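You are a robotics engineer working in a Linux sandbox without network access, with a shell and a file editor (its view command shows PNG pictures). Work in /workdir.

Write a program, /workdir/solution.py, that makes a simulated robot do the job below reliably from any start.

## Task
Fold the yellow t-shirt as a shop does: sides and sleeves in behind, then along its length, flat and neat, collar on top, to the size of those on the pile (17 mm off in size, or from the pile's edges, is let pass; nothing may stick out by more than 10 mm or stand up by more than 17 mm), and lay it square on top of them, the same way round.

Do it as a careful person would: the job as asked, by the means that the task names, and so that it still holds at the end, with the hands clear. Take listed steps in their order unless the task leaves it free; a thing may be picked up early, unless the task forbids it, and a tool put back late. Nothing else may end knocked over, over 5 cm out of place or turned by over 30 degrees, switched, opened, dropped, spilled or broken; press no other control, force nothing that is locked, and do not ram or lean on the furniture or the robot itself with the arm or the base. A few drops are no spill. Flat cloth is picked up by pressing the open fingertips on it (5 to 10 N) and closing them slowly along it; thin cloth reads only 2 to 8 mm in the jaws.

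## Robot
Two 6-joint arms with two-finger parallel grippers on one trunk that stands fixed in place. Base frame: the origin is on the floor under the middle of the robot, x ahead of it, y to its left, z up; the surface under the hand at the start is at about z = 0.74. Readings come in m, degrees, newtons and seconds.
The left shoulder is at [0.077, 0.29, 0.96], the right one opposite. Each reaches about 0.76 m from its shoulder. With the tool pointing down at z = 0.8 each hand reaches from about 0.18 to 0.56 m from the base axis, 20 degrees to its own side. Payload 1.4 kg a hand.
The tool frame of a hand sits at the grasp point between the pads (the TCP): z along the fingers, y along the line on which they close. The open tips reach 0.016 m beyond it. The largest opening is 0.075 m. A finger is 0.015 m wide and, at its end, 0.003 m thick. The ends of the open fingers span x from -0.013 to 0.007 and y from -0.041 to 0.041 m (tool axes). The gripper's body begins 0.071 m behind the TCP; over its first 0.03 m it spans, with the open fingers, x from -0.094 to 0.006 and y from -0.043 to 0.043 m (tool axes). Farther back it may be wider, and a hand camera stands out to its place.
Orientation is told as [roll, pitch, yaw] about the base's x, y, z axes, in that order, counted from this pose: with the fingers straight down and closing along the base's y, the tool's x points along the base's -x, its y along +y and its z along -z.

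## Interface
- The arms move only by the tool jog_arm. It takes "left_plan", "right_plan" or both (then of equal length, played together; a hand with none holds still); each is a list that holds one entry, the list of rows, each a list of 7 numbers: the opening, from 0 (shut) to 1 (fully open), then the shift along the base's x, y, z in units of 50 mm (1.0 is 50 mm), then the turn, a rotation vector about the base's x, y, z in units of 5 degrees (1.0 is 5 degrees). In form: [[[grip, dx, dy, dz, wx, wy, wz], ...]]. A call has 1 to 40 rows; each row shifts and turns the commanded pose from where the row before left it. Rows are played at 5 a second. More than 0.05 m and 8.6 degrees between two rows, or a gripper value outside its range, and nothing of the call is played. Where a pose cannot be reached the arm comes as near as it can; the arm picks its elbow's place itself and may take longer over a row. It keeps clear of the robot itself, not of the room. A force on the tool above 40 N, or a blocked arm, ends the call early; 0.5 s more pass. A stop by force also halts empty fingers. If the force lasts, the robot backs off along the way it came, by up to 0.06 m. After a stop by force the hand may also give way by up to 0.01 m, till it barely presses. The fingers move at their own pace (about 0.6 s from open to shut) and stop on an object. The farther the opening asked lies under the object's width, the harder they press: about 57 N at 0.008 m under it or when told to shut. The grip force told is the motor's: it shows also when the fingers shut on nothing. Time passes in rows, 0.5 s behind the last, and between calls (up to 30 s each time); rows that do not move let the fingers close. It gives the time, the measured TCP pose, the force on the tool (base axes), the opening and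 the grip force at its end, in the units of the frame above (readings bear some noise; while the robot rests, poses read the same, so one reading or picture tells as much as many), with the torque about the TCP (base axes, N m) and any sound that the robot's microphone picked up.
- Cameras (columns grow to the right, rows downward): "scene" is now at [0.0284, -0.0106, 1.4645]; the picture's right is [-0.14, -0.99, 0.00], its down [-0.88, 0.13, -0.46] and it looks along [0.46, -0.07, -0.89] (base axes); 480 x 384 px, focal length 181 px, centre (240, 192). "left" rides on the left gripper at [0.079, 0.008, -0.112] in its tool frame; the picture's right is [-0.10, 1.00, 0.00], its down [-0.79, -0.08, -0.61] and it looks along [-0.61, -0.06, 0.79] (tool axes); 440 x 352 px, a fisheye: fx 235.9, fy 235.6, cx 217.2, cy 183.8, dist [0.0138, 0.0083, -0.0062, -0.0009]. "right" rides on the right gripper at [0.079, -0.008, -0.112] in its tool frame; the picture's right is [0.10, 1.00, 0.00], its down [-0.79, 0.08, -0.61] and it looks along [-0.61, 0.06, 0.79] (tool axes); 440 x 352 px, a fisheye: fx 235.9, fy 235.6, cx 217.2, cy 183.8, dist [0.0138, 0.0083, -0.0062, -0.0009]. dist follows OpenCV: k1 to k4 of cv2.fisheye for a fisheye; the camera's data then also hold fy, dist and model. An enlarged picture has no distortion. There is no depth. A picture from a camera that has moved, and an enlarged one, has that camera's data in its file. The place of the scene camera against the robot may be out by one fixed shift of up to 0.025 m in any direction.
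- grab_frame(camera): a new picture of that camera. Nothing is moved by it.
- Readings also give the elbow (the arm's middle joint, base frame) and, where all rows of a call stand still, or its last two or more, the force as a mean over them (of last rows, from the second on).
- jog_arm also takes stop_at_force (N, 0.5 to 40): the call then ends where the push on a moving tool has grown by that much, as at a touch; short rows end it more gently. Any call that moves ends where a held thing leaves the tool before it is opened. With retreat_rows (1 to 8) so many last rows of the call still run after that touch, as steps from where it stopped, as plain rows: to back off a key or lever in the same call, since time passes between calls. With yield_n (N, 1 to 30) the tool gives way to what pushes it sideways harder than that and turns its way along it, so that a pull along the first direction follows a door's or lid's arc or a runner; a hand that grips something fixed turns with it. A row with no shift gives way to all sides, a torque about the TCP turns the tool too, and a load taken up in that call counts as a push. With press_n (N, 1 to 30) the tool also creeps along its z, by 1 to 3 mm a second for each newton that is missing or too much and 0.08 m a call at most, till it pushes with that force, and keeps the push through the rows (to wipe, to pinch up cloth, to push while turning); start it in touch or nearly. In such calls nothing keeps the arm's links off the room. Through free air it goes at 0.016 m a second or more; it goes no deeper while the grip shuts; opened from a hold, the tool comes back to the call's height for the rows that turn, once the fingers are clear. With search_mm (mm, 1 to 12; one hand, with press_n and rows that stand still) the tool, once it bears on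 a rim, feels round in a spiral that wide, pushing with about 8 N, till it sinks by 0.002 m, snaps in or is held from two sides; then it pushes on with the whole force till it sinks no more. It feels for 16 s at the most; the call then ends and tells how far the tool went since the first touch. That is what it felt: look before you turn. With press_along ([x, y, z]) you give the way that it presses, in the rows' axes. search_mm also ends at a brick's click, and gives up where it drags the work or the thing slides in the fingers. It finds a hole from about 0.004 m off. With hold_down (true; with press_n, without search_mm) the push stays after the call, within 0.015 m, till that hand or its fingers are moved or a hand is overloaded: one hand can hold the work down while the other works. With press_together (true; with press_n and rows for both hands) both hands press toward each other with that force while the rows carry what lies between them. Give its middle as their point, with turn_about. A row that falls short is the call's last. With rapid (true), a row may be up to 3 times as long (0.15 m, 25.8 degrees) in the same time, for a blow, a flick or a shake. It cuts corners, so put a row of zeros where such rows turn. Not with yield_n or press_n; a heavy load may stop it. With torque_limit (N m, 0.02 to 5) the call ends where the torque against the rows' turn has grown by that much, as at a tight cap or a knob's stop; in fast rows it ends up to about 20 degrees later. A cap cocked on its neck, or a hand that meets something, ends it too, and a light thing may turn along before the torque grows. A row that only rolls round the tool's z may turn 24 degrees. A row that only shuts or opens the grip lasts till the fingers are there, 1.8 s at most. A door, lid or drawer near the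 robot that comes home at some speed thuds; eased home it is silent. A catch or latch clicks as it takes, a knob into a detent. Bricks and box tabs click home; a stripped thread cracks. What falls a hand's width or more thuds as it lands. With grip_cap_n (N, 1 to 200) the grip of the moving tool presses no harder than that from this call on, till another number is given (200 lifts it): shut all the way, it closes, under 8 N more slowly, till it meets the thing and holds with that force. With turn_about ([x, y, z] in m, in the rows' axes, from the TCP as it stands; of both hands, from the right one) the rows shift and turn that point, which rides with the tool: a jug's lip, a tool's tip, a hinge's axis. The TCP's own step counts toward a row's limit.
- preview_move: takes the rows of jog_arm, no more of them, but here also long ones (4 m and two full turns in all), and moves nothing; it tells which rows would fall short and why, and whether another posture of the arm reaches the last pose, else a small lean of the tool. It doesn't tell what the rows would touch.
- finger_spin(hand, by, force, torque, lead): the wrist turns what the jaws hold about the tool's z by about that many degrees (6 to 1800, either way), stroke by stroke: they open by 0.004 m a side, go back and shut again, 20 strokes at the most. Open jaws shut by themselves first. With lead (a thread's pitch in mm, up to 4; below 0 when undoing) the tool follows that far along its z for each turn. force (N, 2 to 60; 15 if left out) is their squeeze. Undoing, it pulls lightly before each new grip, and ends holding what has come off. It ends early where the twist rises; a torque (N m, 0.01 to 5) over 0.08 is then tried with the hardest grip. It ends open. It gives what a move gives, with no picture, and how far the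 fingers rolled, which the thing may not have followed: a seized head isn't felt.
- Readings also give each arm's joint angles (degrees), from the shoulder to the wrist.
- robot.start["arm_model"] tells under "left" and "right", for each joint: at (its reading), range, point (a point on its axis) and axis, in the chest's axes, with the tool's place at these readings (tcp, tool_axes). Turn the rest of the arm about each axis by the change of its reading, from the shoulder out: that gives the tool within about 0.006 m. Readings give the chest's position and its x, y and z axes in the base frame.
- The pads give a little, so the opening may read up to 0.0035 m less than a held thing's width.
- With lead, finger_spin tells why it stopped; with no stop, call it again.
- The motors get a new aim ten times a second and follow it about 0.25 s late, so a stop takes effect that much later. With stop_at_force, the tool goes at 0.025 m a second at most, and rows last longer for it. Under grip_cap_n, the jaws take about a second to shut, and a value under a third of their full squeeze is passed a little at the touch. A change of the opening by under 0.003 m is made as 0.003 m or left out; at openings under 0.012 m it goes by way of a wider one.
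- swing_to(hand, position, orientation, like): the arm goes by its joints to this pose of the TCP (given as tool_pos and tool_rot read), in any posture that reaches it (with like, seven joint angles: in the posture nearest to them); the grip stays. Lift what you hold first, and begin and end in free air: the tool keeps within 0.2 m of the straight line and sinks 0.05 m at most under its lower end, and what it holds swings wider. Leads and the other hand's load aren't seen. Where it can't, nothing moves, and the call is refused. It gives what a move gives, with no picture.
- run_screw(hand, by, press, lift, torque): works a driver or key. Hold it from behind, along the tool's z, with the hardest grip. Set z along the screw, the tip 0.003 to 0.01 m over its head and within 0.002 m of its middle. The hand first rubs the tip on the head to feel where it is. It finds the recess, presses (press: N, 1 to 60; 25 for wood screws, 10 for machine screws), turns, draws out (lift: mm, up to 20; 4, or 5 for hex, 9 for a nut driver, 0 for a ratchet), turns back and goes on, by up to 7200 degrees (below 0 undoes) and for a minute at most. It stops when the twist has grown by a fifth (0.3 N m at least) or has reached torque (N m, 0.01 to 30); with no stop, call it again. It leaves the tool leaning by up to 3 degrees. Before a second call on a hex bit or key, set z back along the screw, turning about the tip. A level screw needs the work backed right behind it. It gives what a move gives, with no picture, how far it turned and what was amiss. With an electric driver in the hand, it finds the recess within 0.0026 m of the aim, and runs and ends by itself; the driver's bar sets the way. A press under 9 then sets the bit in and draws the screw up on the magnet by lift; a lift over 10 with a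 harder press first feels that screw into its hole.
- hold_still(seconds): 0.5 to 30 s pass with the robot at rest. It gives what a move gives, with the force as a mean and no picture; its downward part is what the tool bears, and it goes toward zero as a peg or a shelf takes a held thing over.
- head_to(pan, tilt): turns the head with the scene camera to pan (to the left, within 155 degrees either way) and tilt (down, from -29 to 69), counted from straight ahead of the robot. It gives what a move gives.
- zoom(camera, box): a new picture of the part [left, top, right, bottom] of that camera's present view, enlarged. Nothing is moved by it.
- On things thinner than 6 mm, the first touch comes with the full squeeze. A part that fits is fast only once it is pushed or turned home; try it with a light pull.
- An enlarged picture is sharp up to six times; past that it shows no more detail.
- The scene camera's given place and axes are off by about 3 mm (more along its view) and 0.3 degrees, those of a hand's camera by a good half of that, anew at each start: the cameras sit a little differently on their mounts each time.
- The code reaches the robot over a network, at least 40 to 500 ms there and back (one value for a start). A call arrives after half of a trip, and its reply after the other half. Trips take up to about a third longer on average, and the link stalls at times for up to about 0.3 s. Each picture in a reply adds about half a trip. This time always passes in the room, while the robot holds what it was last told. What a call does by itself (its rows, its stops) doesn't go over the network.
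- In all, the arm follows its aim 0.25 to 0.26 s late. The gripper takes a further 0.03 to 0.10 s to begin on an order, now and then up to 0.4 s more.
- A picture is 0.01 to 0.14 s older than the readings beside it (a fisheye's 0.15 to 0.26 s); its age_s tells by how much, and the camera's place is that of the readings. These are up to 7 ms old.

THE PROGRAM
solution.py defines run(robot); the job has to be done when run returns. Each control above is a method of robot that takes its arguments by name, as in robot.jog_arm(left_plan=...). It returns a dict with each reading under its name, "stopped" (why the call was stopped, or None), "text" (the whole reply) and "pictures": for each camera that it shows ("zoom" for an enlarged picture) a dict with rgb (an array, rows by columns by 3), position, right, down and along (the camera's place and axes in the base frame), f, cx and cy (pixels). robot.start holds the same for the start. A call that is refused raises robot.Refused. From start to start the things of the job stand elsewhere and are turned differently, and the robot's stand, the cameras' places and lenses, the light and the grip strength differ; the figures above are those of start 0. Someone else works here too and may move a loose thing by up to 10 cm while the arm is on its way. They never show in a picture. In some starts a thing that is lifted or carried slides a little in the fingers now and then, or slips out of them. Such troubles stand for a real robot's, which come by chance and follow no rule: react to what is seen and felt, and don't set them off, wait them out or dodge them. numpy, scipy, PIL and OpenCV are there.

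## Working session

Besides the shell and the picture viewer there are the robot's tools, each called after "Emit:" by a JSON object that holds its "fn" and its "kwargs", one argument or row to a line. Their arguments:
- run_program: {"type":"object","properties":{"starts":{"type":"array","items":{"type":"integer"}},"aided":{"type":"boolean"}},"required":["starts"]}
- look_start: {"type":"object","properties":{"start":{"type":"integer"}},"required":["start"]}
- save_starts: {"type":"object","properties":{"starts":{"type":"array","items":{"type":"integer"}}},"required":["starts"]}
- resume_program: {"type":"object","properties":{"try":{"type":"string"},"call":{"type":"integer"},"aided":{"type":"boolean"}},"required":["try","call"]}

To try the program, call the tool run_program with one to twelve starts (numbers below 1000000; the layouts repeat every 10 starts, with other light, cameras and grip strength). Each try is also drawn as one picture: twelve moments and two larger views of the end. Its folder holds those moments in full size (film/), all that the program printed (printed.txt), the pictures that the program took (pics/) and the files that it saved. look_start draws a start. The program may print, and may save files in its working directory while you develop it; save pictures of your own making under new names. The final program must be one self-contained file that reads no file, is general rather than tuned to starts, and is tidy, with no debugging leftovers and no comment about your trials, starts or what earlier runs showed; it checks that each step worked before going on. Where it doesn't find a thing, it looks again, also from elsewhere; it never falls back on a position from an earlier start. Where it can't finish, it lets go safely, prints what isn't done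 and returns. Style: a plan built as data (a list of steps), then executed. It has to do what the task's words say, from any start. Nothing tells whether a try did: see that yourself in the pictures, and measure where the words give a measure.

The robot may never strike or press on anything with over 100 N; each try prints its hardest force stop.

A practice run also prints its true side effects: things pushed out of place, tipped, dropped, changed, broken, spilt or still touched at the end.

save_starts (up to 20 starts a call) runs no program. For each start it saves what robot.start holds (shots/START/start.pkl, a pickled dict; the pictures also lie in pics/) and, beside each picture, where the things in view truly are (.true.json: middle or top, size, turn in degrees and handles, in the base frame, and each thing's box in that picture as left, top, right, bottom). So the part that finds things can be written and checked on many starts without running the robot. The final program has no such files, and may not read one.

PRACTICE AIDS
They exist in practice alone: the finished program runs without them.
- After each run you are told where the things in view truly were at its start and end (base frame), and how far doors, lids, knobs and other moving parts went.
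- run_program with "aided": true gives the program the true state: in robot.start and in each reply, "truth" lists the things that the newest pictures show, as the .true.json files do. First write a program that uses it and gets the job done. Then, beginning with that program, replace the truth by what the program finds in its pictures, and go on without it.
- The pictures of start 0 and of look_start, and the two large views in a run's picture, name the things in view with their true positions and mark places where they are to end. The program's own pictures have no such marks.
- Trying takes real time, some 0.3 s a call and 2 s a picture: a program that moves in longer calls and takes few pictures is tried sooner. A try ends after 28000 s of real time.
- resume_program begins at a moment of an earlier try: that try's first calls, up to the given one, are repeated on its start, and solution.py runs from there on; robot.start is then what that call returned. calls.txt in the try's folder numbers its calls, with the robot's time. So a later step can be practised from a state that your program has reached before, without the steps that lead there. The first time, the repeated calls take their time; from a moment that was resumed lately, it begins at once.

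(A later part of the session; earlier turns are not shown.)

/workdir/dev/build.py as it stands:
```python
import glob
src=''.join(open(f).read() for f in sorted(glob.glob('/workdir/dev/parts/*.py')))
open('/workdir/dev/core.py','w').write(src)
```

```bash
cd /workdir; cat dev/parts/d_cal.py dev/parts/e_body.py; cat dev/dry.py dev/devrun.py; cat solution.py
```

```text
# ---------------------------------------------------------------------------------------------
# Hand and eye

class Calibration:
    """A running estimate of where the scene camera sees the robot's origin, and of the arms' joint errors.

    All places are kept as the scene camera sees them. Each sighting lays what a hand camera sees
    of a shirt's edge onto that edge as the scene camera saw it.
    """
    CAMERA_SPREAD = 0.013
    JOINT_SPREAD = np.radians([0.6, 0.6, 0.8, 2.0, 2.0, 2.0])
    POSE_SPREAD = np.r_[[0.0025] * 3, np.radians([0.7] * 3)]
    JOINTS = {"left": slice(2, 8), "right": slice(8, 14)}

    def __init__(self, arms):
        self.arms = arms
        self.state = np.zeros(14)
        self.spread = np.diag(np.r_[[self.CAMERA_SPREAD] * 2, self.JOINT_SPREAD, self.JOINT_SPREAD] ** 2)

    @property
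    def origin(self):
        return self.state[:2]

    @staticmethod
    def edge_rays(picture, colour, tip, attitude):
        """Rays to the edges of a colour that border on neither the fingers nor the picture's rim."""
        pixels = border_of(largest_patches(score_of(picture["rgb"], colour) > 0, 3))
        rays = rays_of(picture, pixels)
        light = picture["rgb"].max(2)
        dark = (cv2.GaussianBlur(light, (0, 0), 1) < 0.3 * np.percentile(light, 80)).astype(np.uint8)
        by_dark = cv2.dilate(dark, np.ones((7, 7), np.uint8))[tuple(pixels.astype(int).T[::-1])] > 0
        by_fingers = rays @ np.cross(tip - 0.01 * attitude[:, 2] - picture["position"], attitude[:, 1]) > 0
        by_rim = rays @ picture["along"] < 0.5
        return rays[~(by_dark & (by_fingers | by_rim))]

    def sight(self, arm, readings, picture, outline):
        """Refine the estimate from one hand camera's picture. False if the picture does not fit the outline."""
        tip, attitude = arm.read(readings)
        model = np.zeros((6, 14))
        model[:2, :2] = np.eye(2)
        model[:, self.JOINTS[arm.name]] = arm.forward(arm.inverse(tip, attitude)[0])[2]
        expected = model @ self.state
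        doubt = model @ self.spread @ model.T + np.diag(self.POSE_SPREAD ** 2)
        weight = np.linalg.inv(doubt)

        def landings(error, rays):
            spin = Rotation.from_rotvec(error[3:]).as_matrix()
            eye, rays = tip + error[:3] + spin @ (picture["position"] - tip), rays @ spin.T
            way = (outline.level - eye[2]) / np.minimum(rays[:, 2], -0.05)
            return eye[:2] + rays[:, :2] * way[:, None], way

        rays = self.edge_rays(picture, outline.colour, tip, attitude)
        points, way = landings(expected, rays)
        near = np.flatnonzero((way < 0.33) & (np.abs(outline.distance(points)) < 0.05))
        if len(near) < 60:
            return False
        near = near[::max(1, len(near) // 250)]
        rays, blur = rays[near], 0.0007 + 0.04 * way[near] ** 2
        rounding = np.clip(outline.level - TABLE, 0, 0.012)
        run = rays[:, :2] / np.minimum(rays[:, 2:], -0.3)

        def misses(error):
            """A slanting ray grazes a rounded edge, and so lands farther out."""
            points = landings(error, rays)[0]
            slant = (outline.distance(points + 0.004 * run) - outline.distance(points - 0.004 * run)) / 0.008
            return (outline.distance(points) - rounding * (np.hypot(1, slant) - 1)) / blur

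        error = expected
        for scale in np.geomspace(15, 1.5, 14):
            miss = misses(error)
            slope = np.array([misses(error + step) - misses(error - step) for step in 5e-4 * np.eye(6)]).T / 1e-3
            trust = min(1, 25 / len(miss)) * (1.5 / scale) / (1 + (miss / scale) ** 2)
            sharpness = weight + slope.T @ (slope * trust[:, None])
            error = error - np.linalg.solve(sharpness, slope.T @ (trust * miss) + weight @ (error - expected))
        self.fit = np.mean(np.abs(misses(error)) < 2.5), (error - expected) @ weight @ (error - expected)
        if self.fit[0] < 0.45 or self.fit[1] > 40:
            return False
        gain = self.spread @ model.T @ weight
        self.state = self.state + gain @ (error - expected)
        self.spread = self.spread - gain @ (doubt - np.linalg.inv(sharpness)) @ gain.T
        arm.leftover = error - model @ self.state
        for name, each in self.arms.items():
            each.origin, each.joint_error = self.origin, self.state[self.JOINTS[name]]
        self.last = expected, error, np.sqrt(np.diag(np.linalg.inv(sharpness)))
        return True


# ---------------------------------------------------------------------------------------------
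# The robot

class Body:
    """The robot's moves and looks."""
    VIEWS = (0, 58), (-20, 58), (20, 58), (0, 45)
    TABLE_TOP = (0.12, -0.68), (0.95, 0.62)

    def __init__(self, robot):
        self.robot, self.readings = robot, robot.start
        self.arms = {name: Arm(name, robot.start) for name in HANDS}
        self.calibration = Calibration(self.arms)
        self.camera_rise = 0.0
        self.view = None
        self.wary = True        # whether a thing may have been moved since the scene camera saw it

    def pose(self, hand):
        return self.arms[hand].pose

    def tip(self, hand):
        return self.arms[hand].tip(self.readings)

    def holds(self, hand):
        """Whether there is cloth in a hand's shut jaws."""
        if self.readings[hand + "_grasp_force"] < 8:
            self.readings = self.robot.hold_still(seconds=0.5)
        return self.readings[hand + "_opening"] > 0.0008

    def place(self, x, y):
        """A place given from the robot's origin."""
        return self.calibration.origin + [x, y]

    def rows(self, waypoints):
        """The jog rows that lead the hands through their waypoints together; each leg takes one row or more."""
        paths = {hand: [] for hand in waypoints}
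        for leg in zip(*waypoints.values()):
            ends = dict(zip(waypoints, leg))
            starts = {hand: path[-1] if path else self.pose(hand) for hand, path in paths.items()}
            changes = [np.subtract(ends[hand], starts[hand]) for hand in ends]
            count = int(max(max(np.linalg.norm(c[:3]) / 0.045, np.linalg.norm(c[3:6]) / 7.5) for c in changes)) + 1
            for hand, path in paths.items():
                path += between(starts[hand], ends[hand], count)
        plans = {hand: [] for hand in waypoints}
        for poses in zip(*paths.values()):
            rows = {hand: self.arms[hand].row(pose) for hand, pose in zip(paths, poses)}
            parts = int(max(max(np.linalg.norm(r[1:4]) / 0.98, np.linalg.norm(r[4:]) / 1.7) for r in rows.values())) + 1
            for hand, row in rows.items():
                plans[hand] += [[float(row[0]), *map(float, row[1:] / parts)]] * parts
        return plans

    def move(self, waypoints):
        try:
            plans = self.rows(waypoints)
            for first in range(0, max(map(len, plans.values())), 40):
                self.readings = self.robot.jog_arm(
                    **{hand + "_plan": [plan[first:first + 40]] for hand, plan in plans.items()})
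                if self.readings["stopped"] or "out of reach" in self.readings["text"]:
                    raise Trouble(f"a move ended early ({self.readings['stopped'] or 'out of reach'})")
        except (Trouble, self.robot.Refused) as trouble:
            for arm in self.arms.values():
                arm.restart(self.readings)
            raise Trouble(trouble) from None

    def park(self):
        """Take both hands up and out to the sides, where they hide nothing."""
        waypoints = {}
        for hand, sign in HANDS.items():
            now, rest = self.pose(hand), Pose(0.2, 0.52 * sign, 0.92)
            if np.linalg.norm(now.xy - rest.xy) > 0.01:
                raised = now.but(z=max(now.z, 0.86), push=0)
                waypoints[hand] = [raised, raised.but(z=max(now.z, 0.88), roll=0), rest]
        if waypoints:
            self.move(waypoints)

    def hover(self, poses, outline, height):
        """Bring the hands to rest over their poses and sight the outline from there."""
        self.move({hand: [pose.but(z=0.88, push=0), *[pose.but(push=0).moved(up=height)] * 3] for hand, pose in poses.items()})
        for hand in poses:
            arm = self.arms[hand]
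            if np.linalg.norm(self.tip(hand) - arm.pose[:3]) > 0.012:
                arm.restart(self.readings)
            if outline:
                picture = self.robot.grab_frame(camera=hand)["pictures"][hand]
                if not self.calibration.sight(arm, self.readings, picture, outline) and self.wary:
                    raise Trouble(f"the {hand} hand does not find the shirt where it was seen")

    def scene(self, reply, name):
        picture = reply["pictures"][name]
        return {**picture, "position": np.add(picture["position"], [0, 0, self.camera_rise])}

    def close_up(self, colour, level, points):
        """An enlarged scene picture round some points, and the outline of a colour in it."""
        low, high = points.min(0), points.max(0)
        corners = [[x, y, level] for x in (low[0], high[0]) for y in (low[1], high[1])]
        pixels = pixels_of(self.wide, np.array(corners))
        box = np.r_[pixels.min(0) - 12, pixels.max(0) + 12].clip(0, [480, 384] * 2)
        picture = self.scene(self.robot.zoom(camera="scene", box=box.tolist()), "zoom")
        return picture, Outline(picture, colour, low - 0.07, high + 0.07, level, 0.001)

    def survey(self, colour, level):
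        """A close-up of the largest patch of a colour on the table, with the hands out of the way."""
        self.park()
        for view in self.VIEWS:
            if view != self.view:
                self.robot.head_to(pan=view[0], tilt=view[1])
                self.view = view
            self.wide = self.scene(self.robot.grab_frame(camera="scene"), "scene")
            rough = Outline(self.wide, colour, *self.TABLE_TOP, level, 0.004)
            if rough.area > 0.015:
                return self.close_up(colour, level, rough.points)
        raise Trouble(f"nothing {colour.__name__.replace('_', ' ')} is to be seen on the table")


# dry run: fake robot, reports reach / clearance margins of every move
import sys;sys.path.insert(0,'/workdir/dev')
import build,core,pickle
from core import *
def box(x,y,z,n=4): return np.array([[a,b,c] for a in np.linspace(*x,n) for b in np.linspace(*y,n) for c in np.linspace(*z,n)])
HANDPTS=np.vstack([box((-.006,.094),(-.043,.043),(.087,.12)),box((-.1,-.065),(-.022,.022),(.108,.148),3),box((.014,.074),(-.03,.03),(.12,.2),3),box((-.007,.013),(-.01,.01),(.0,.08),2)])
def body_points(arm,q):
    tip,R,_=arm.forward(q);P=HANDPTS@R.T+tip
    a=turn('z',q[0]);b=a@turn('y',q[1]);c=b@turn('y',q[2]);d=c@turn('y',q[3])
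    p2=arm.shoulder+.02*a[:,0]+UPPER_ARM*b[:,2];p3=p2+c@FOREARM;p4=p3-WRIST*d[:,2]
    L=np.vstack([np.linspace(arm.shoulder,p2,6),np.linspace(p2,p3,7),np.linspace(p3,p4,3)])
    return P,L
def margins(arms,qs,pile=None):
    from scipy.spatial.distance import cdist
    B={h:body_points(arms[h],qs[h]) for h in qs};m={}
    for h,(P,L) in B.items():
        q=np.degrees(qs[h])
        m[h[0]+'plate']=min(np.maximum(P[:,0]-.17,P[:,2]-.85).min(),np.maximum(L[-1,0]-.21,L[-1,2]-.89))*1000
        if pile is not None:
            l=np.abs((P[:-8,:2]-pile.middle)@np.array([unit(pile.axis),unit(pile.axis+90)]).T)-[.125,.105]
            m[h[0]+'pile']=np.maximum(l.max(1),P[:-8,2]-PT[0]).min()*1000
        m[h[0]+'table']=(P[:-8,2].min()-.74)*1000
        m[h[0]+'J6']=118-abs(q[5]);m[h[0]+'J5']=90-abs(q[4]);m[h[0]+'J4']=min(178+q[3],5-q[3])
    (P,L),(Q,M)=B['left'],B['right']
    m['hands']=min(cdist(P,Q).min(),cdist(P,M).min()-.04,cdist(L,Q).min()-.04,cdist(L,M).min()-.115)*1000
    return m
PT=[.791]
class FakeOutline:
    level=.746
    def inset(s,p,*a): return p
class Fake:
    class Refused(Exception): pass
    def __init__(s,start): s.start=start;s.t=0
    def jog_arm(s,**k):
        n=len([v for kk,v in k.items() if 'plan' in kk][0][0]);s.t+=n*.2+.7
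        A=s.job.body.arms;r={'stopped':None,'text':''}
        for h,a in A.items():
            tip,R,_=a.forward(a.q);r[h+'_tool_pos']=tip+R@TIP_TO_TCP;r[h+'_tool_rot']=Rotation.from_matrix(R).as_euler('xyz',degrees=True);r[h+'_opening']=.003;r[h+'_grasp_force']=50
        return r
    def head_to(s,**k): pass
    def grab_frame(s,camera): return {'pictures':{camera:None}}
def make(start):
    st=pickle.load(open(f'/workdir/shots/{start}/start.pkl','rb'))
    import json,glob
    T={t['name']:t for t in json.load(open(glob.glob(f'/workdir/shots/{start+10*(start==4)}/pics/*scene*.true.json')[0]))['things']}
    f=Fake(st);job=Job(f);f.job=job
    y=T['yellow t-shirt'];C=np.array(y['own_corners'])[:,:2];o=(C[0]+C[1])/2;u=np.array(y['neck'][:2])-o;u/=np.linalg.norm(u)
    job.shirt=Shirt(o+u*MIDDLE,heading_of(u))
    g=T['folded green t-shirt'];h=g['yaw']+90
    job.pile=Shirt(np.array(g['centre'][:2])-unit(h)*(COLLAR-.1145-MIDDLE),h,{'left':(.0945,.0945),'right':(.0945,.0945),'end':(.223,.223)})
    job.body.calibration.sight=lambda *a:True
    job.shirt.outline=FakeOutline()
    def look(*a):
        job.body.park();job.shirt=job.hoped or job.shirt;job.hoped=None;return job.shirt
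    job.look_at_shirt=look
    job.body.close_up=lambda *a:(None,job.shirt.outline);Shirt.followed=lambda s,*a:s;job.miss_on_pile=lambda *a:(.155,0)
    job.body.tip=lambda h:np.array(job.body.pose(h)[:3])
    job.look_at_pile=lambda:(job.body.park(),job.pile)[1]
    job.pile.outline=FakeOutline()
    def after(st):
        if st.action is Job.fold_length:
            job.shirt.centre=job.at-[.402-MIDDLE,0];print('   fold end',job.at.round(3)) if job.verbose else 0
        if st.action is Job.push_pile:
            m,h=job.station(st.settings.get('goal'));job.pile=replace(job.pile,heading=h,centre=m-unit(h)*(COLLAR-.1145-MIDDLE))
        if st.action is Job.lay_on_pile: PT[0]=.826
        if st.action is Job.smooth: PT[0]=.791
    def let_go(a,old=job.let_go):
        job.at=np.mean([job.body.pose(h).xy for h in HANDS],0);old(a)
    job.let_go=let_go
    job.fake_after=after
    rec={h:[] for h in HANDS}
    for h,a in job.body.arms.items():
        def row(p,a=a,h=h,old=a.row):
            r=old(p);rec[h].append((a.q.copy(),np.degrees(Rotation.from_matrix(a.forward(a.q)[1]@p.attitude.T).magnitude())));return r
        a.row=row
    old=job.body.move;job.worst={}
    def move(w,*a,**k):
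        for h in rec: rec[h].clear()
        old(w,*a,**k);A=job.body.arms;M={}
        for i in range(max(map(len,rec.values()))):
            m=margins(A,{h:rec[h][i][0] if rec[h] else A[h].q for h in rec},None if sys._getframe(1).f_code.co_name=='push_pile' and i>7 else job.pile)
            for h in rec: m[h[0]+'lean']=-rec[h][i][1] if rec[h] else 0
            for kk,v in m.items():
                if v<M.get(kk,(1e9,))[0]: M[kk]=(v,i)
        for kk,v in M.items(): job.worst[kk]=min(job.worst.get(kk,1e9),v[0])
        if job.verbose: print(f'     {sys._getframe(1).f_code.co_name:12s} n={i+1:3d}',' '.join(f'{kk}={v[0]:.0f}@{v[1]}' for kk,v in M.items() if v[0]<(-.5 if 'lean' in kk else 12 if 'J' in kk else 35)))
    job.body.move=move
    return job,f
if __name__=='__main__':
    for a in sys.argv[2:]: exec(a)
    starts=eval(sys.argv[1]);W={}
    for start in starts:
        job,f=make(start);job.verbose=len(starts)==1
        job.body.park()
        for i,st in enumerate(PLAN[1:]):
            if job.verbose: print(st.what,f'{f.t:.0f}')
            job.worst={}
            if st.action is Job.smooth: job.shirt.outline.points=np.array([job.shirt.at(u,v) for u,v in[(0,.12),(.4,.12),(0,-.12),(.38,-.12)]])
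            st.action(job,**st.settings)
            if hasattr(job,'fake_after'): job.fake_after(st)
            for k,v in job.worst.items():
                if v<W.setdefault(st.what,{}).get(k,(1e9,))[0]: W[st.what][k]=(v,start)
    for w,M in W.items(): print(w,':',' '.join(f'{kk}={v[0]:.0f}#{v[1]}' for kk,v in M.items() if v[0]<(-.5 if 'lean' in kk else 12 if 'J' in kk else 35)))
    print('time',f.t)
import os,re,time,pickle,shutil,copy,traceback,numpy as np,cv2
import core
from core import *
np.set_printoptions(precision=1,suppress=True,linewidth=200)
LOG=None
def log(*a):
    global LOG
    if LOG is None: LOG=open('log.txt','w')
    print(*a,file=LOG,flush=True)
def number(): return int(re.search(r'start(\d+)',os.getcwd()).group(1))
def mm(x): return np.round(np.array(x,float)*1000,1)
class Proxy:
    def __init__(s,r,n=0): s.r=r;s.start=r.start;s.Refused=r.Refused;s.n=n;s.tag='';s.t0=time.time();s.job=None;s.truth=None;s.k=0
    def __getattr__(s,name):
        def call(**k):
            import sys
            s.n+=1;r=getattr(s.r,name)(**k)
            for t in r.get('truth') or []:
                if 'yellow' in t['name']: s.truth=t
            if name=='jog_arm':
                f=sys._getframe(2).f_code.co_name
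                if f in('carry','rub','move'): f=sys._getframe(3).f_code.co_name
                for h in HANDS:
                    if h+'_plan' in k and (f!='park' or r['stopped']):
                        a=s.job.body.arms[h]
                        log(f"  {s.n:3d} {f[:10]:10s} t={r['time_s']:.0f} w={time.time()-s.t0:.0f} {h[0]} p={np.round(np.array(a.pose[:3])*1000).astype(int)} o={np.round(a.pose[3:6]).astype(int)} err={mm(a.tip(r)-a.pose[:3])} F={np.array(r[h+'_ft_force'])} op={r[h+'_opening']*1000:.1f} gf={r[h+'_grasp_force']:.0f}"+(f" STOP={r['stopped']}" if r['stopped'] else ''))
                ex=[l for l in r['text'].split('\n') if l and not re.match(r'(stops so|time_s|left_|right_|chest|head|left joints|right joints)',l)]
                if ex: log('     ',ex)
            for c,p in (r.get('pictures') or {}).items():
                if c!='scene':
                    nm=f'{s.tag}_{s.n:03d}_{c}'
                    cv2.imwrite(nm+'.png',p['rgb'][...,::-1])
                    if c=='zoom': p={**p,'position':np.add(p['position'],[0,0,s.job.body.camera_rise])}
                    pickle.dump((p,r.get('truth'),{k:v for k,v in s.job.body.readings.items() if k not in('pictures','text')}),open(nm+'.pkl','wb'))
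            return r
        return call
def describe(s):
    d=s.distance(s.outline.points)
    return f"c={mm(s.centre)} h={s.heading:.1f} ax={s.axis:.1f} "+' '.join(f'{k}={mm(v)}' for k,v in s.creases.items())+f" W={s.width*1000:.0f} L={s.length*1000:.0f} res={np.abs(d).mean()*1000:.1f} out={d.max()*1000:.1f} in={d.min()*1000:.1f}"
def instrument(job,px):
    for name in('look_at_shirt','look_at_pile'):
        def f(*a,old=getattr(job,name),name=name,**k):
            s=old(*a,**k);log(f'  {px.n:3d} {name[8:]}',describe(s),*(['top',px.truth['top_z']] if px.truth else []));return s
        setattr(job,name,f)
    def miss(*a,old=job.miss_on_pile):
        r=old(*a);log(f'  {px.n:3d} miss collar,sides,hands',*map(mm,job.miss));return r
    job.miss_on_pile=miss
    cal=job.body.calibration
    def sight(arm,*a,old=cal.sight,**k):
        ok=old(arm,*a,**k);u=np.r_[[1000]*3,[57.3]*3]
        log(f'  {px.n:3d} sight',arm.name[0],ok,np.round(getattr(cal,'fit',0),2),*(('innov',(cal.last[1]-cal.last[0])*u,'sd',cal.last[2]*u) if ok else ()));return ok
    cal.sight=sight
def save(job,px,i):
    b=job.body
    st=dict(job={k:v for k,v in job.__dict__.items() if k!='body' and not callable(v)},body={k:v for k,v in b.__dict__.items() if k not in('robot','calibration','readings','move') and not callable(v)},
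            cal={k:v for k,v in b.calibration.__dict__.items() if not callable(v)},n=px.n)
    pickle.dump(st,open(f'state_{i}.pkl','wb'));log(f'== state {i} saved at call {px.n}')
def begin(robot,state=None):
    shutil.copy('/workdir/dev/core.py','core_used.py')
    px=Proxy(robot);job=Job(px);px.job=job
    if state:
        st=pickle.load(open(state,'rb'))
        job.__dict__.update(st['job']);job.body.__dict__.update(st['body']);job.body.calibration.__dict__.update(st['cal']);px.n=st['n']
    instrument(job,px)
    return job,px
def steps(job,px,first,last,go_on=False):
    core.print=lambda *a:(log('PRINT',*a),print(*a))
    for i,st in list(enumerate(core.PLAN))[first:last]:
        px.tag=f's{i}';log('##',i,st.what)
        try: fault=carry_out(job,st._replace(fault=lenient(st) if go_on else st.fault))
        except Trouble as e: fault=f'(raised) {e}'
        if fault:
            log('FAULT',fault);print('FAULT',i,fault)
            try: px.zoom(camera='scene',box=[120,80,400,304])
            except Exception: pass
            return False
        save(job,px,i)
        if px.truth and i in(5,7,8,11,13): log('TRUTH',skew(px.truth))
    return True
def lenient(st):
    def f(job,**k):
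        r=st.fault(job,**k)
        if r and ('askew' in r or 'square' in r): log('IGNORED',r);return None
        return r
    return f
def closeups(job,px,names=('let_go',)):
    for name in names:
        def f(*a,old=getattr(job,name),name=name,**k):
            t=px.tag;px.tag=t+name[0]
            for h in HANDS: px.grab_frame(camera=h)
            px.zoom(camera='scene',box=[130,90,390,298])
            px.tag=t;return old(*a,**k)
        setattr(job,name,f)
def ticket():
    import fcntl
    with open('/workdir/dev/ticket','a+') as f:
        fcntl.flock(f,fcntl.LOCK_EX);f.seek(0);n=f.read().split().count(str(number()));f.write(f'{number()}\n')
    return n
def filmed(job,px,fn,cuts,box=[150,70,410,278],hands=HANDS):
    body=job.body;old=body.move
    def move(w,*a,**k):
        import sys
        n=len(list(w.values())[0])
        if fn not in(sys._getframe(1).f_code.co_name,sys._getframe(2).f_code.co_name) or n<=max(cuts): return old(w,*a,**k)
        for i,j in zip([0]+cuts,cuts+[n]):
            old({h:p[i:j] for h,p in w.items()},*a,**k)
            t=px.tag;px.tag=t+'f'
            for h in hands: px.grab_frame(camera=h)
            px.zoom(camera='scene',box=box);px.tag=t
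    body.move=move

def skew(t):
    c=np.array(t['own_corners'])[:,:2];n=np.array(t['neck'][:2]);C=np.array(t['corners'])[:,:2]
    hem=c[:2].mean(0);d=c[1]-c[0];w=np.linalg.norm(d);d/=w
    return f"hemspread={w*1000:.0f} neck-hem lateral={(n-hem)@d*1000:.0f} along={(n-hem)@np.array([-d[1],d[0]])*1000:.0f} sides={np.round(np.linalg.norm(C-np.roll(C,1,0),axis=1)*1000)} top={t['top_z']}"
import sys; sys.path.insert(0,'/workdir/dev')
from devrun import *
def run(robot):
    job,px=begin(robot);body=job.body
    body.move({h:[Pose(.33,.1*s,.9,-90*s,32)] for h,s in HANDS.items()})
    def ok(z,yaw,pitch,roll,gap,y=.062):
        saved=copy.deepcopy({h:a.__dict__ for h,a in body.arms.items()})
        xs=np.arange(.30,.165,-.005)
        plans={h+'_plan':[[[float(v) for v in body.arms[h].row(Pose(x,y*s,z,yaw*s,pitch,roll*s,gap))] for x in xs]] for h,s in HANDS.items()}
        for h,a in body.arms.items(): a.__dict__.update(saved[h])
        t=robot.preview_move(**plans)['text']
        m=[l for l in t.split('\n') if 'row' in l]
        rows=[int(re.search(r'rows? (\d+)',l).group(1)) for l in m if re.search(r'rows? (\d+)',l)]
        log(z,yaw,pitch,roll,gap,'->',[round(xs[min(r,len(xs))-1],3) for r in rows],re.findall(r'\(row[^;]*',t)[:1] or t[:150])
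    for yaw in(-110,-135):
        for roll in(0,8): ok(.744,yaw,33,roll,.045)
    for yaw in(-90,-110):
        for roll in(0,15,30): ok(.818,yaw,32,roll,0.018)
    p=job.body.scene(robot.grab_frame(camera='scene'),'scene')
    O=Outline(p,yellow,(0.1,-.7),(1.1,.7),.74,.002);cv2.imwrite('top.png',np.rot90(O.rgb[::-1],1)[...,::-1])
```

```bash
cd /workdir; time python dev/dry.py '[4]' 2>&1 | tail -90; time python dev/dry.py 'range(10)' 2>&1 | tail -20
```

```text
     park         n= 13 
turn the shirt across the table 3
     hover        n= 17 llean=-14@11
     rub          n= 25 llean=-7@0 rlean=-22@18
     park         n= 17 rlean=-23@2
smooth the shirt 18
     hover        n= 19 llean=-15@13 rlean=-24@13
     rub          n= 14 llean=-9@13 rlean=-18@0
     park         n= 16 llean=-14@2 rlean=-22@2
fold the near side in 31
     hover        n= 18 
     pinch        n= 15 
     carry        n= 12 
     let_go       n=  7 
     park         n= 16 
draw the shirt nearer 48
     hover        n= 18 
     rub          n= 15 
     park         n= 16 
fold the far side in 60
     hover        n= 18 llean=-2@12
     pinch        n= 15 
     carry        n= 12 
     let_go       n=  7 
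     park         n= 15 
turn the collar towards the robot 77
     hover        n= 21 lJ6=9@15
     rub          n= 26 lplate=33@15 lJ6=9@0 rlean=-35@19
     park         n= 18 rlean=-37@2
fold the shoulders over to the hem 93
     hover        n= 21 
     pinch        n= 16 lplate=15@5 rplate=15@5
     carry        n= 19 lplate=32@0 ltable=12@18 rplate=32@0 rtable=12@18 llean=-19@18 rlean=-19@18
     let_go       n=  7 ltable=10@3 rtable=10@3 llean=-27@6 rlean=-27@6
     park         n= 20 llean=-29@0 rlean=-29@0
   fold end [0.635 0.   ]
make room for the pile 114
     hover        n= 17 hands=19@13
     rub          n= 13 hands=19@2 llean=-5@12 rlean=-5@12
     park         n= 18 hands=29@0 llean=-9@2 rlean=-9@2
push the pile half way to the shirt 126
     hover        n= 17 rlean=-7@13
     push_pile    n= 31 rlean=-2@0
     park         n= 12 rlean=-1@1
push the pile in front of the shirt 140
     hover        n= 13 
     push_pile    n= 33 rJ6=7@27
     park         n= 15 rJ6=11@0
pull the shirt onto the pile 154
     hover        n= 16 
     pinch        n= 16 lpile=20@10 rpile=20@10
     carry        n= 24 lpile=32@0 rpile=32@0
     carry        n=  6 lplate=26@5 rplate=26@5
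     let_go       n=  7 lplate=22@3 rplate=22@3
     park         n= 17 
push the pile half way back 176
     hover        n= 19 rlean=-14@15
     push_pile    n= 33 rpile=2@7 rlean=-9@0
     park         n= 17 
push the pile back into its place 192
     hover        n= 18 
     push_pile    n= 30 rpile=18@7
     park         n= 14 
turn the shirt across the table : llean=-14#4 rlean=-23#4
smooth the shirt : llean=-15#4 rlean=-24#4
fold the near side in : 
draw the shirt nearer : 
fold the far side in : llean=-2#4
turn the collar towards the robot : lplate=33#4 lJ6=9#4 rlean=-37#4
fold the shoulders over to the hem : lplate=15#4 ltable=10#4 rplate=15#4 rtable=10#4 llean=-29#4 rlean=-29#4
make room for the pile : hands=19#4 llean=-9#4 rlean=-9#4
push the pile half way to the shirt : rlean=-7#4
push the pile in front of the shirt : rJ6=7#4
pull the shirt onto the pile : lplate=22#4 lpile=20#4 rplate=22#4 rpile=20#4
push the pile half way back : rpile=2#4 rlean=-14#4
push the pile back into its place : rpile=18#4
time 207.10000000000002
turn the shirt across the table : rplate=27#5 llean=-30#0 rlean=-23#0
smooth the shirt : rpile=35#1 llean=-15#4 rlean=-24#4
fold the near side in : 
draw the shirt nearer : 
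fold the far side in : llean=-2#0
turn the collar towards the robot : lplate=33#0 lJ6=9#0 rlean=-37#0
fold the shoulders over to the hem : lplate=15#0 ltable=10#0 rplate=15#0 rpile=12#1 rtable=10#0 llean=-29#1 rlean=-29#1
make room for the pile : rpile=30#1 hands=19#0 llean=-9#0 rlean=-9#0
push the pile half way to the shirt : rpile=4#9 rJ4=12#8 rlean=-12#9
push the pile in front of the shirt : rJ6=7#0
pull the shirt onto the pile : lplate=22#0 lpile=20#0 rplate=22#0 rpile=20#0
push the pile half way back : rpile=2#0 rlean=-14#0
push the pile back into its place : rpile=18#9 rJ6=6#9 rJ4=12#7 rlean=-7#7
time 208.9
real	0m3.915s
user	0m4.028s
sys	0m0.104s

real	0m29.647s
user	0m29.503s
sys	0m0.189s
```

```bash
cd /workdir; cat dev/fitview.py; grep -h "shirt c=" runs/029_start1014/log.txt | cut -c1-220; echo; grep -h "shirt c=" runs/029_start1018/log.txt | cut -c1-220; python dev/fitview.py runs/029_start1014/state_5.pkl runs/029_start1018/state_5.pkl runs/029_start1010/state_5.pkl runs/029_start1012/state_5.pkl
```

```text
# fitview.py run_dir:state ... : ortho of the last outline with the fitted model
import sys,glob,pickle;sys.path.insert(0,'/workdir/dev')
from core import *
o=dict(c=3,s=1.0,w=.6,h=.6,k=0,m=1);ims=[]
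for a in sys.argv[1:]:
    if a[1]=='=': o[a[0]]=float(a[2:]);continue
    for f in sorted(glob.glob(a)):
        st=pickle.load(open(f,'rb'));S=st['job']['pile' if o['k'] else 'shirt'];O=S.outline
        c=(O.points.min(0)+O.points.max(0))/2;r=.001/o['s']
        X,Y=np.meshgrid(np.arange(c[0]+o['h']/2,c[0]-o['h']/2,-r),np.arange(c[1]+o['w']/2,c[1]-o['w']/2,-r),indexing='ij')
        im=cv2.remap(O.rgb,((X-O.low[0])/O.cell).astype('f4'),((Y-O.low[1])/O.cell).astype('f4'),cv2.INTER_CUBIC)[...,::-1].copy()
        if o['m']:
            d=S.distance(np.c_[X[::2,::2].ravel(),Y[::2,::2].ravel()]).reshape(X[::2,::2].shape)
            im[::2,::2][np.abs(d)<r]=(0,0,255)
        t=f.split('/');lab=t[-2].split('start')[-1]+' '+t[-1][:-4]
        cv2.putText(im,lab,(4,16),0,0.55,(0,0,0),3);cv2.putText(im,lab,(4,16),0,0.55,(255,255,255),1);ims.append(im)
cols=int(o['c']);h=max(i.shape[0] for i in ims);w=max(i.shape[1] for i in ims)
M=np.zeros((-(-len(ims)//cols)*h,cols*w,3),np.uint8)
for k,im in enumerate(ims): M[k//cols*h:k//cols*h+im.shape[0],k%cols*w:k%cols*w+im.shape[1]]=im
cv2.imwrite('/workdir/dev/m.png',M);print(M.shape)
    6 shirt c=[494.1   1.2] h=7.6 ax=7.6  W=333 L=452 res=0.7 out=3.1 in=-2.2 top 0.748
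   15 shirt c=[468.5  69.2] h=91.8 ax=91.8  W=333 L=452 res=0.9 out=2.8 in=-3.0 top 0.747
   24 shirt c=[456.8  66.8] h=91.2 ax=91.2 left=[ 79.1 100.6] W=257 L=452 res=1.0 out=2.6 in=-4.5 top 0.772
   31 shirt c=[350.8  54.1] h=90.7 ax=90.7 left=[80.4 99.3] W=257 L=452 res=0.9 out=2.9 in=-4.1 top 0.77
   40 shirt c=[360.5  48.1] h=89.4 ax=89.8 left=[ 73.6 101.1] right=[66.6 88.2] W=166 L=452 res=4.4 out=15.7 in=-8.0 top 0.772
   47 shirt c=[431.7  -2.7] h=181.0 ax=182.1 left=[75.9 98.5] right=[82.6 88.4] W=173 L=452 res=1.8 out=3.1 in=-15.6 top 0.771
   58 shirt c=[488.   25.1] h=185.3 ax=179.2 left=[142.7  95.1] right=[42.4 87.8] end=[232.1 208.2] W=183 L=232 res=1.8 out=5.8 in=-9.3 top 0.772
   64 shirt c=[493.4 142.5] h=183.9 ax=179.3 left=[130.3  97. ] right=[52.2 88. ] end=[229.7 206.2] W=184 L=234 res=1.5 out=6.0 in=-8.4 top 0.772
   74 shirt c=[493.5 142.3] h=184.1 ax=179.3 left=[130.7  96.2] right=[51.4 89. ] end=[229.8 211.5] W=185 L=231 res=1.3 out=5.8 in=-8.5 top 0.772
   87 shirt c=[ 353.9 -235.5] h=7.5 ax=-0.6 left=[85.1 81.7] right=[ 22. 140.] end=[248.4 230.8] W=199 L=212 res=3.3 out=16.7 in=-14.2 top 0.822
   92 shirt c=[ 342.2 -390.2] h=-5.4 ax=-4.7 left=[ 45.7 103.4] right=[ 65.9 112.9] end=[239.1 251. ] W=196 L=207 res=3.7 out=19.4 in=-11.5 top 0.822

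    6 shirt c=[522.2  43.1] h=-19.6 ax=-19.6  W=333 L=452 res=0.6 out=2.7 in=-2.2 top 0.748
   15 shirt c=[473.2  75.2] h=90.9 ax=90.9  W=333 L=452 res=5.3 out=18.5 in=-21.3 top 0.756
   22 shirt c=[473.5  76.8] h=91.3 ax=91.3  W=333 L=452 res=2.9 out=7.9 in=-11.2 top 0.749
   31 shirt c=[457.   70.7] h=90.5 ax=90.5 left=[ 70.3 100.4] W=253 L=452 res=1.7 out=4.2 in=-7.1 top 0.77
   38 shirt c=[349.2  52.7] h=90.5 ax=90.5 left=[71.3 99.3] W=252 L=452 res=1.4 out=5.8 in=-5.4 top 0.769
   47 shirt c=[374.   57.3] h=89.2 ax=92.2 left=[ 84.5 118.4] right=[81.9 70.1] W=178 L=452 res=2.0 out=4.8 in=-15.6 top 0.769
   54 shirt c=[439.6  30.7] h=184.3 ax=181.3 left=[122.1 109.6] right=[43.6 76.2] W=176 L=452 res=3.4 out=11.7 in=-27.8 top 0.769
   65 shirt c=[487.3  28. ] h=188.6 ax=185.7 left=[114.   97.9] right=[59.3 87.1] end=[227.9 220.8] W=182 L=228 res=1.6 out=5.5 in=-10.7 top 0.773
   71 shirt c=[500.8 119.9] h=174.1 ax=174.7 left=[86.5 97.4] right=[91.  92.1] end=[225.6 228.5] W=187 L=225 res=2.1 out=9.9 in=-13.7 top 0.773
   81 shirt c=[501.  117.9] h=174.0 ax=174.8 left=[84.2 95.9] right=[93.5 93.5] end=[225.8 229.2] W=187 L=225 res=2.1 out=9.5 in=-13.1 top 0.773
   94 shirt c=[ 304.5 -223.9] h=7.9 ax=4.0 left=[73.1 88.9] right=[ 45.4 119.3] end=[228.1 228.9] W=190 L=223 res=1.7 out=5.0 in=-7.6 top 0.824
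   99 shirt c=[ 313.1 -441.2] h=9.9 ax=5.9 left=[80.4 88.9] right=[ 55.4 124.5] end=[226.6 230. ] W=197 L=224 res=2.7 out=5.2 in=-18.5 top 0.824
(1202, 1800, 3)
```

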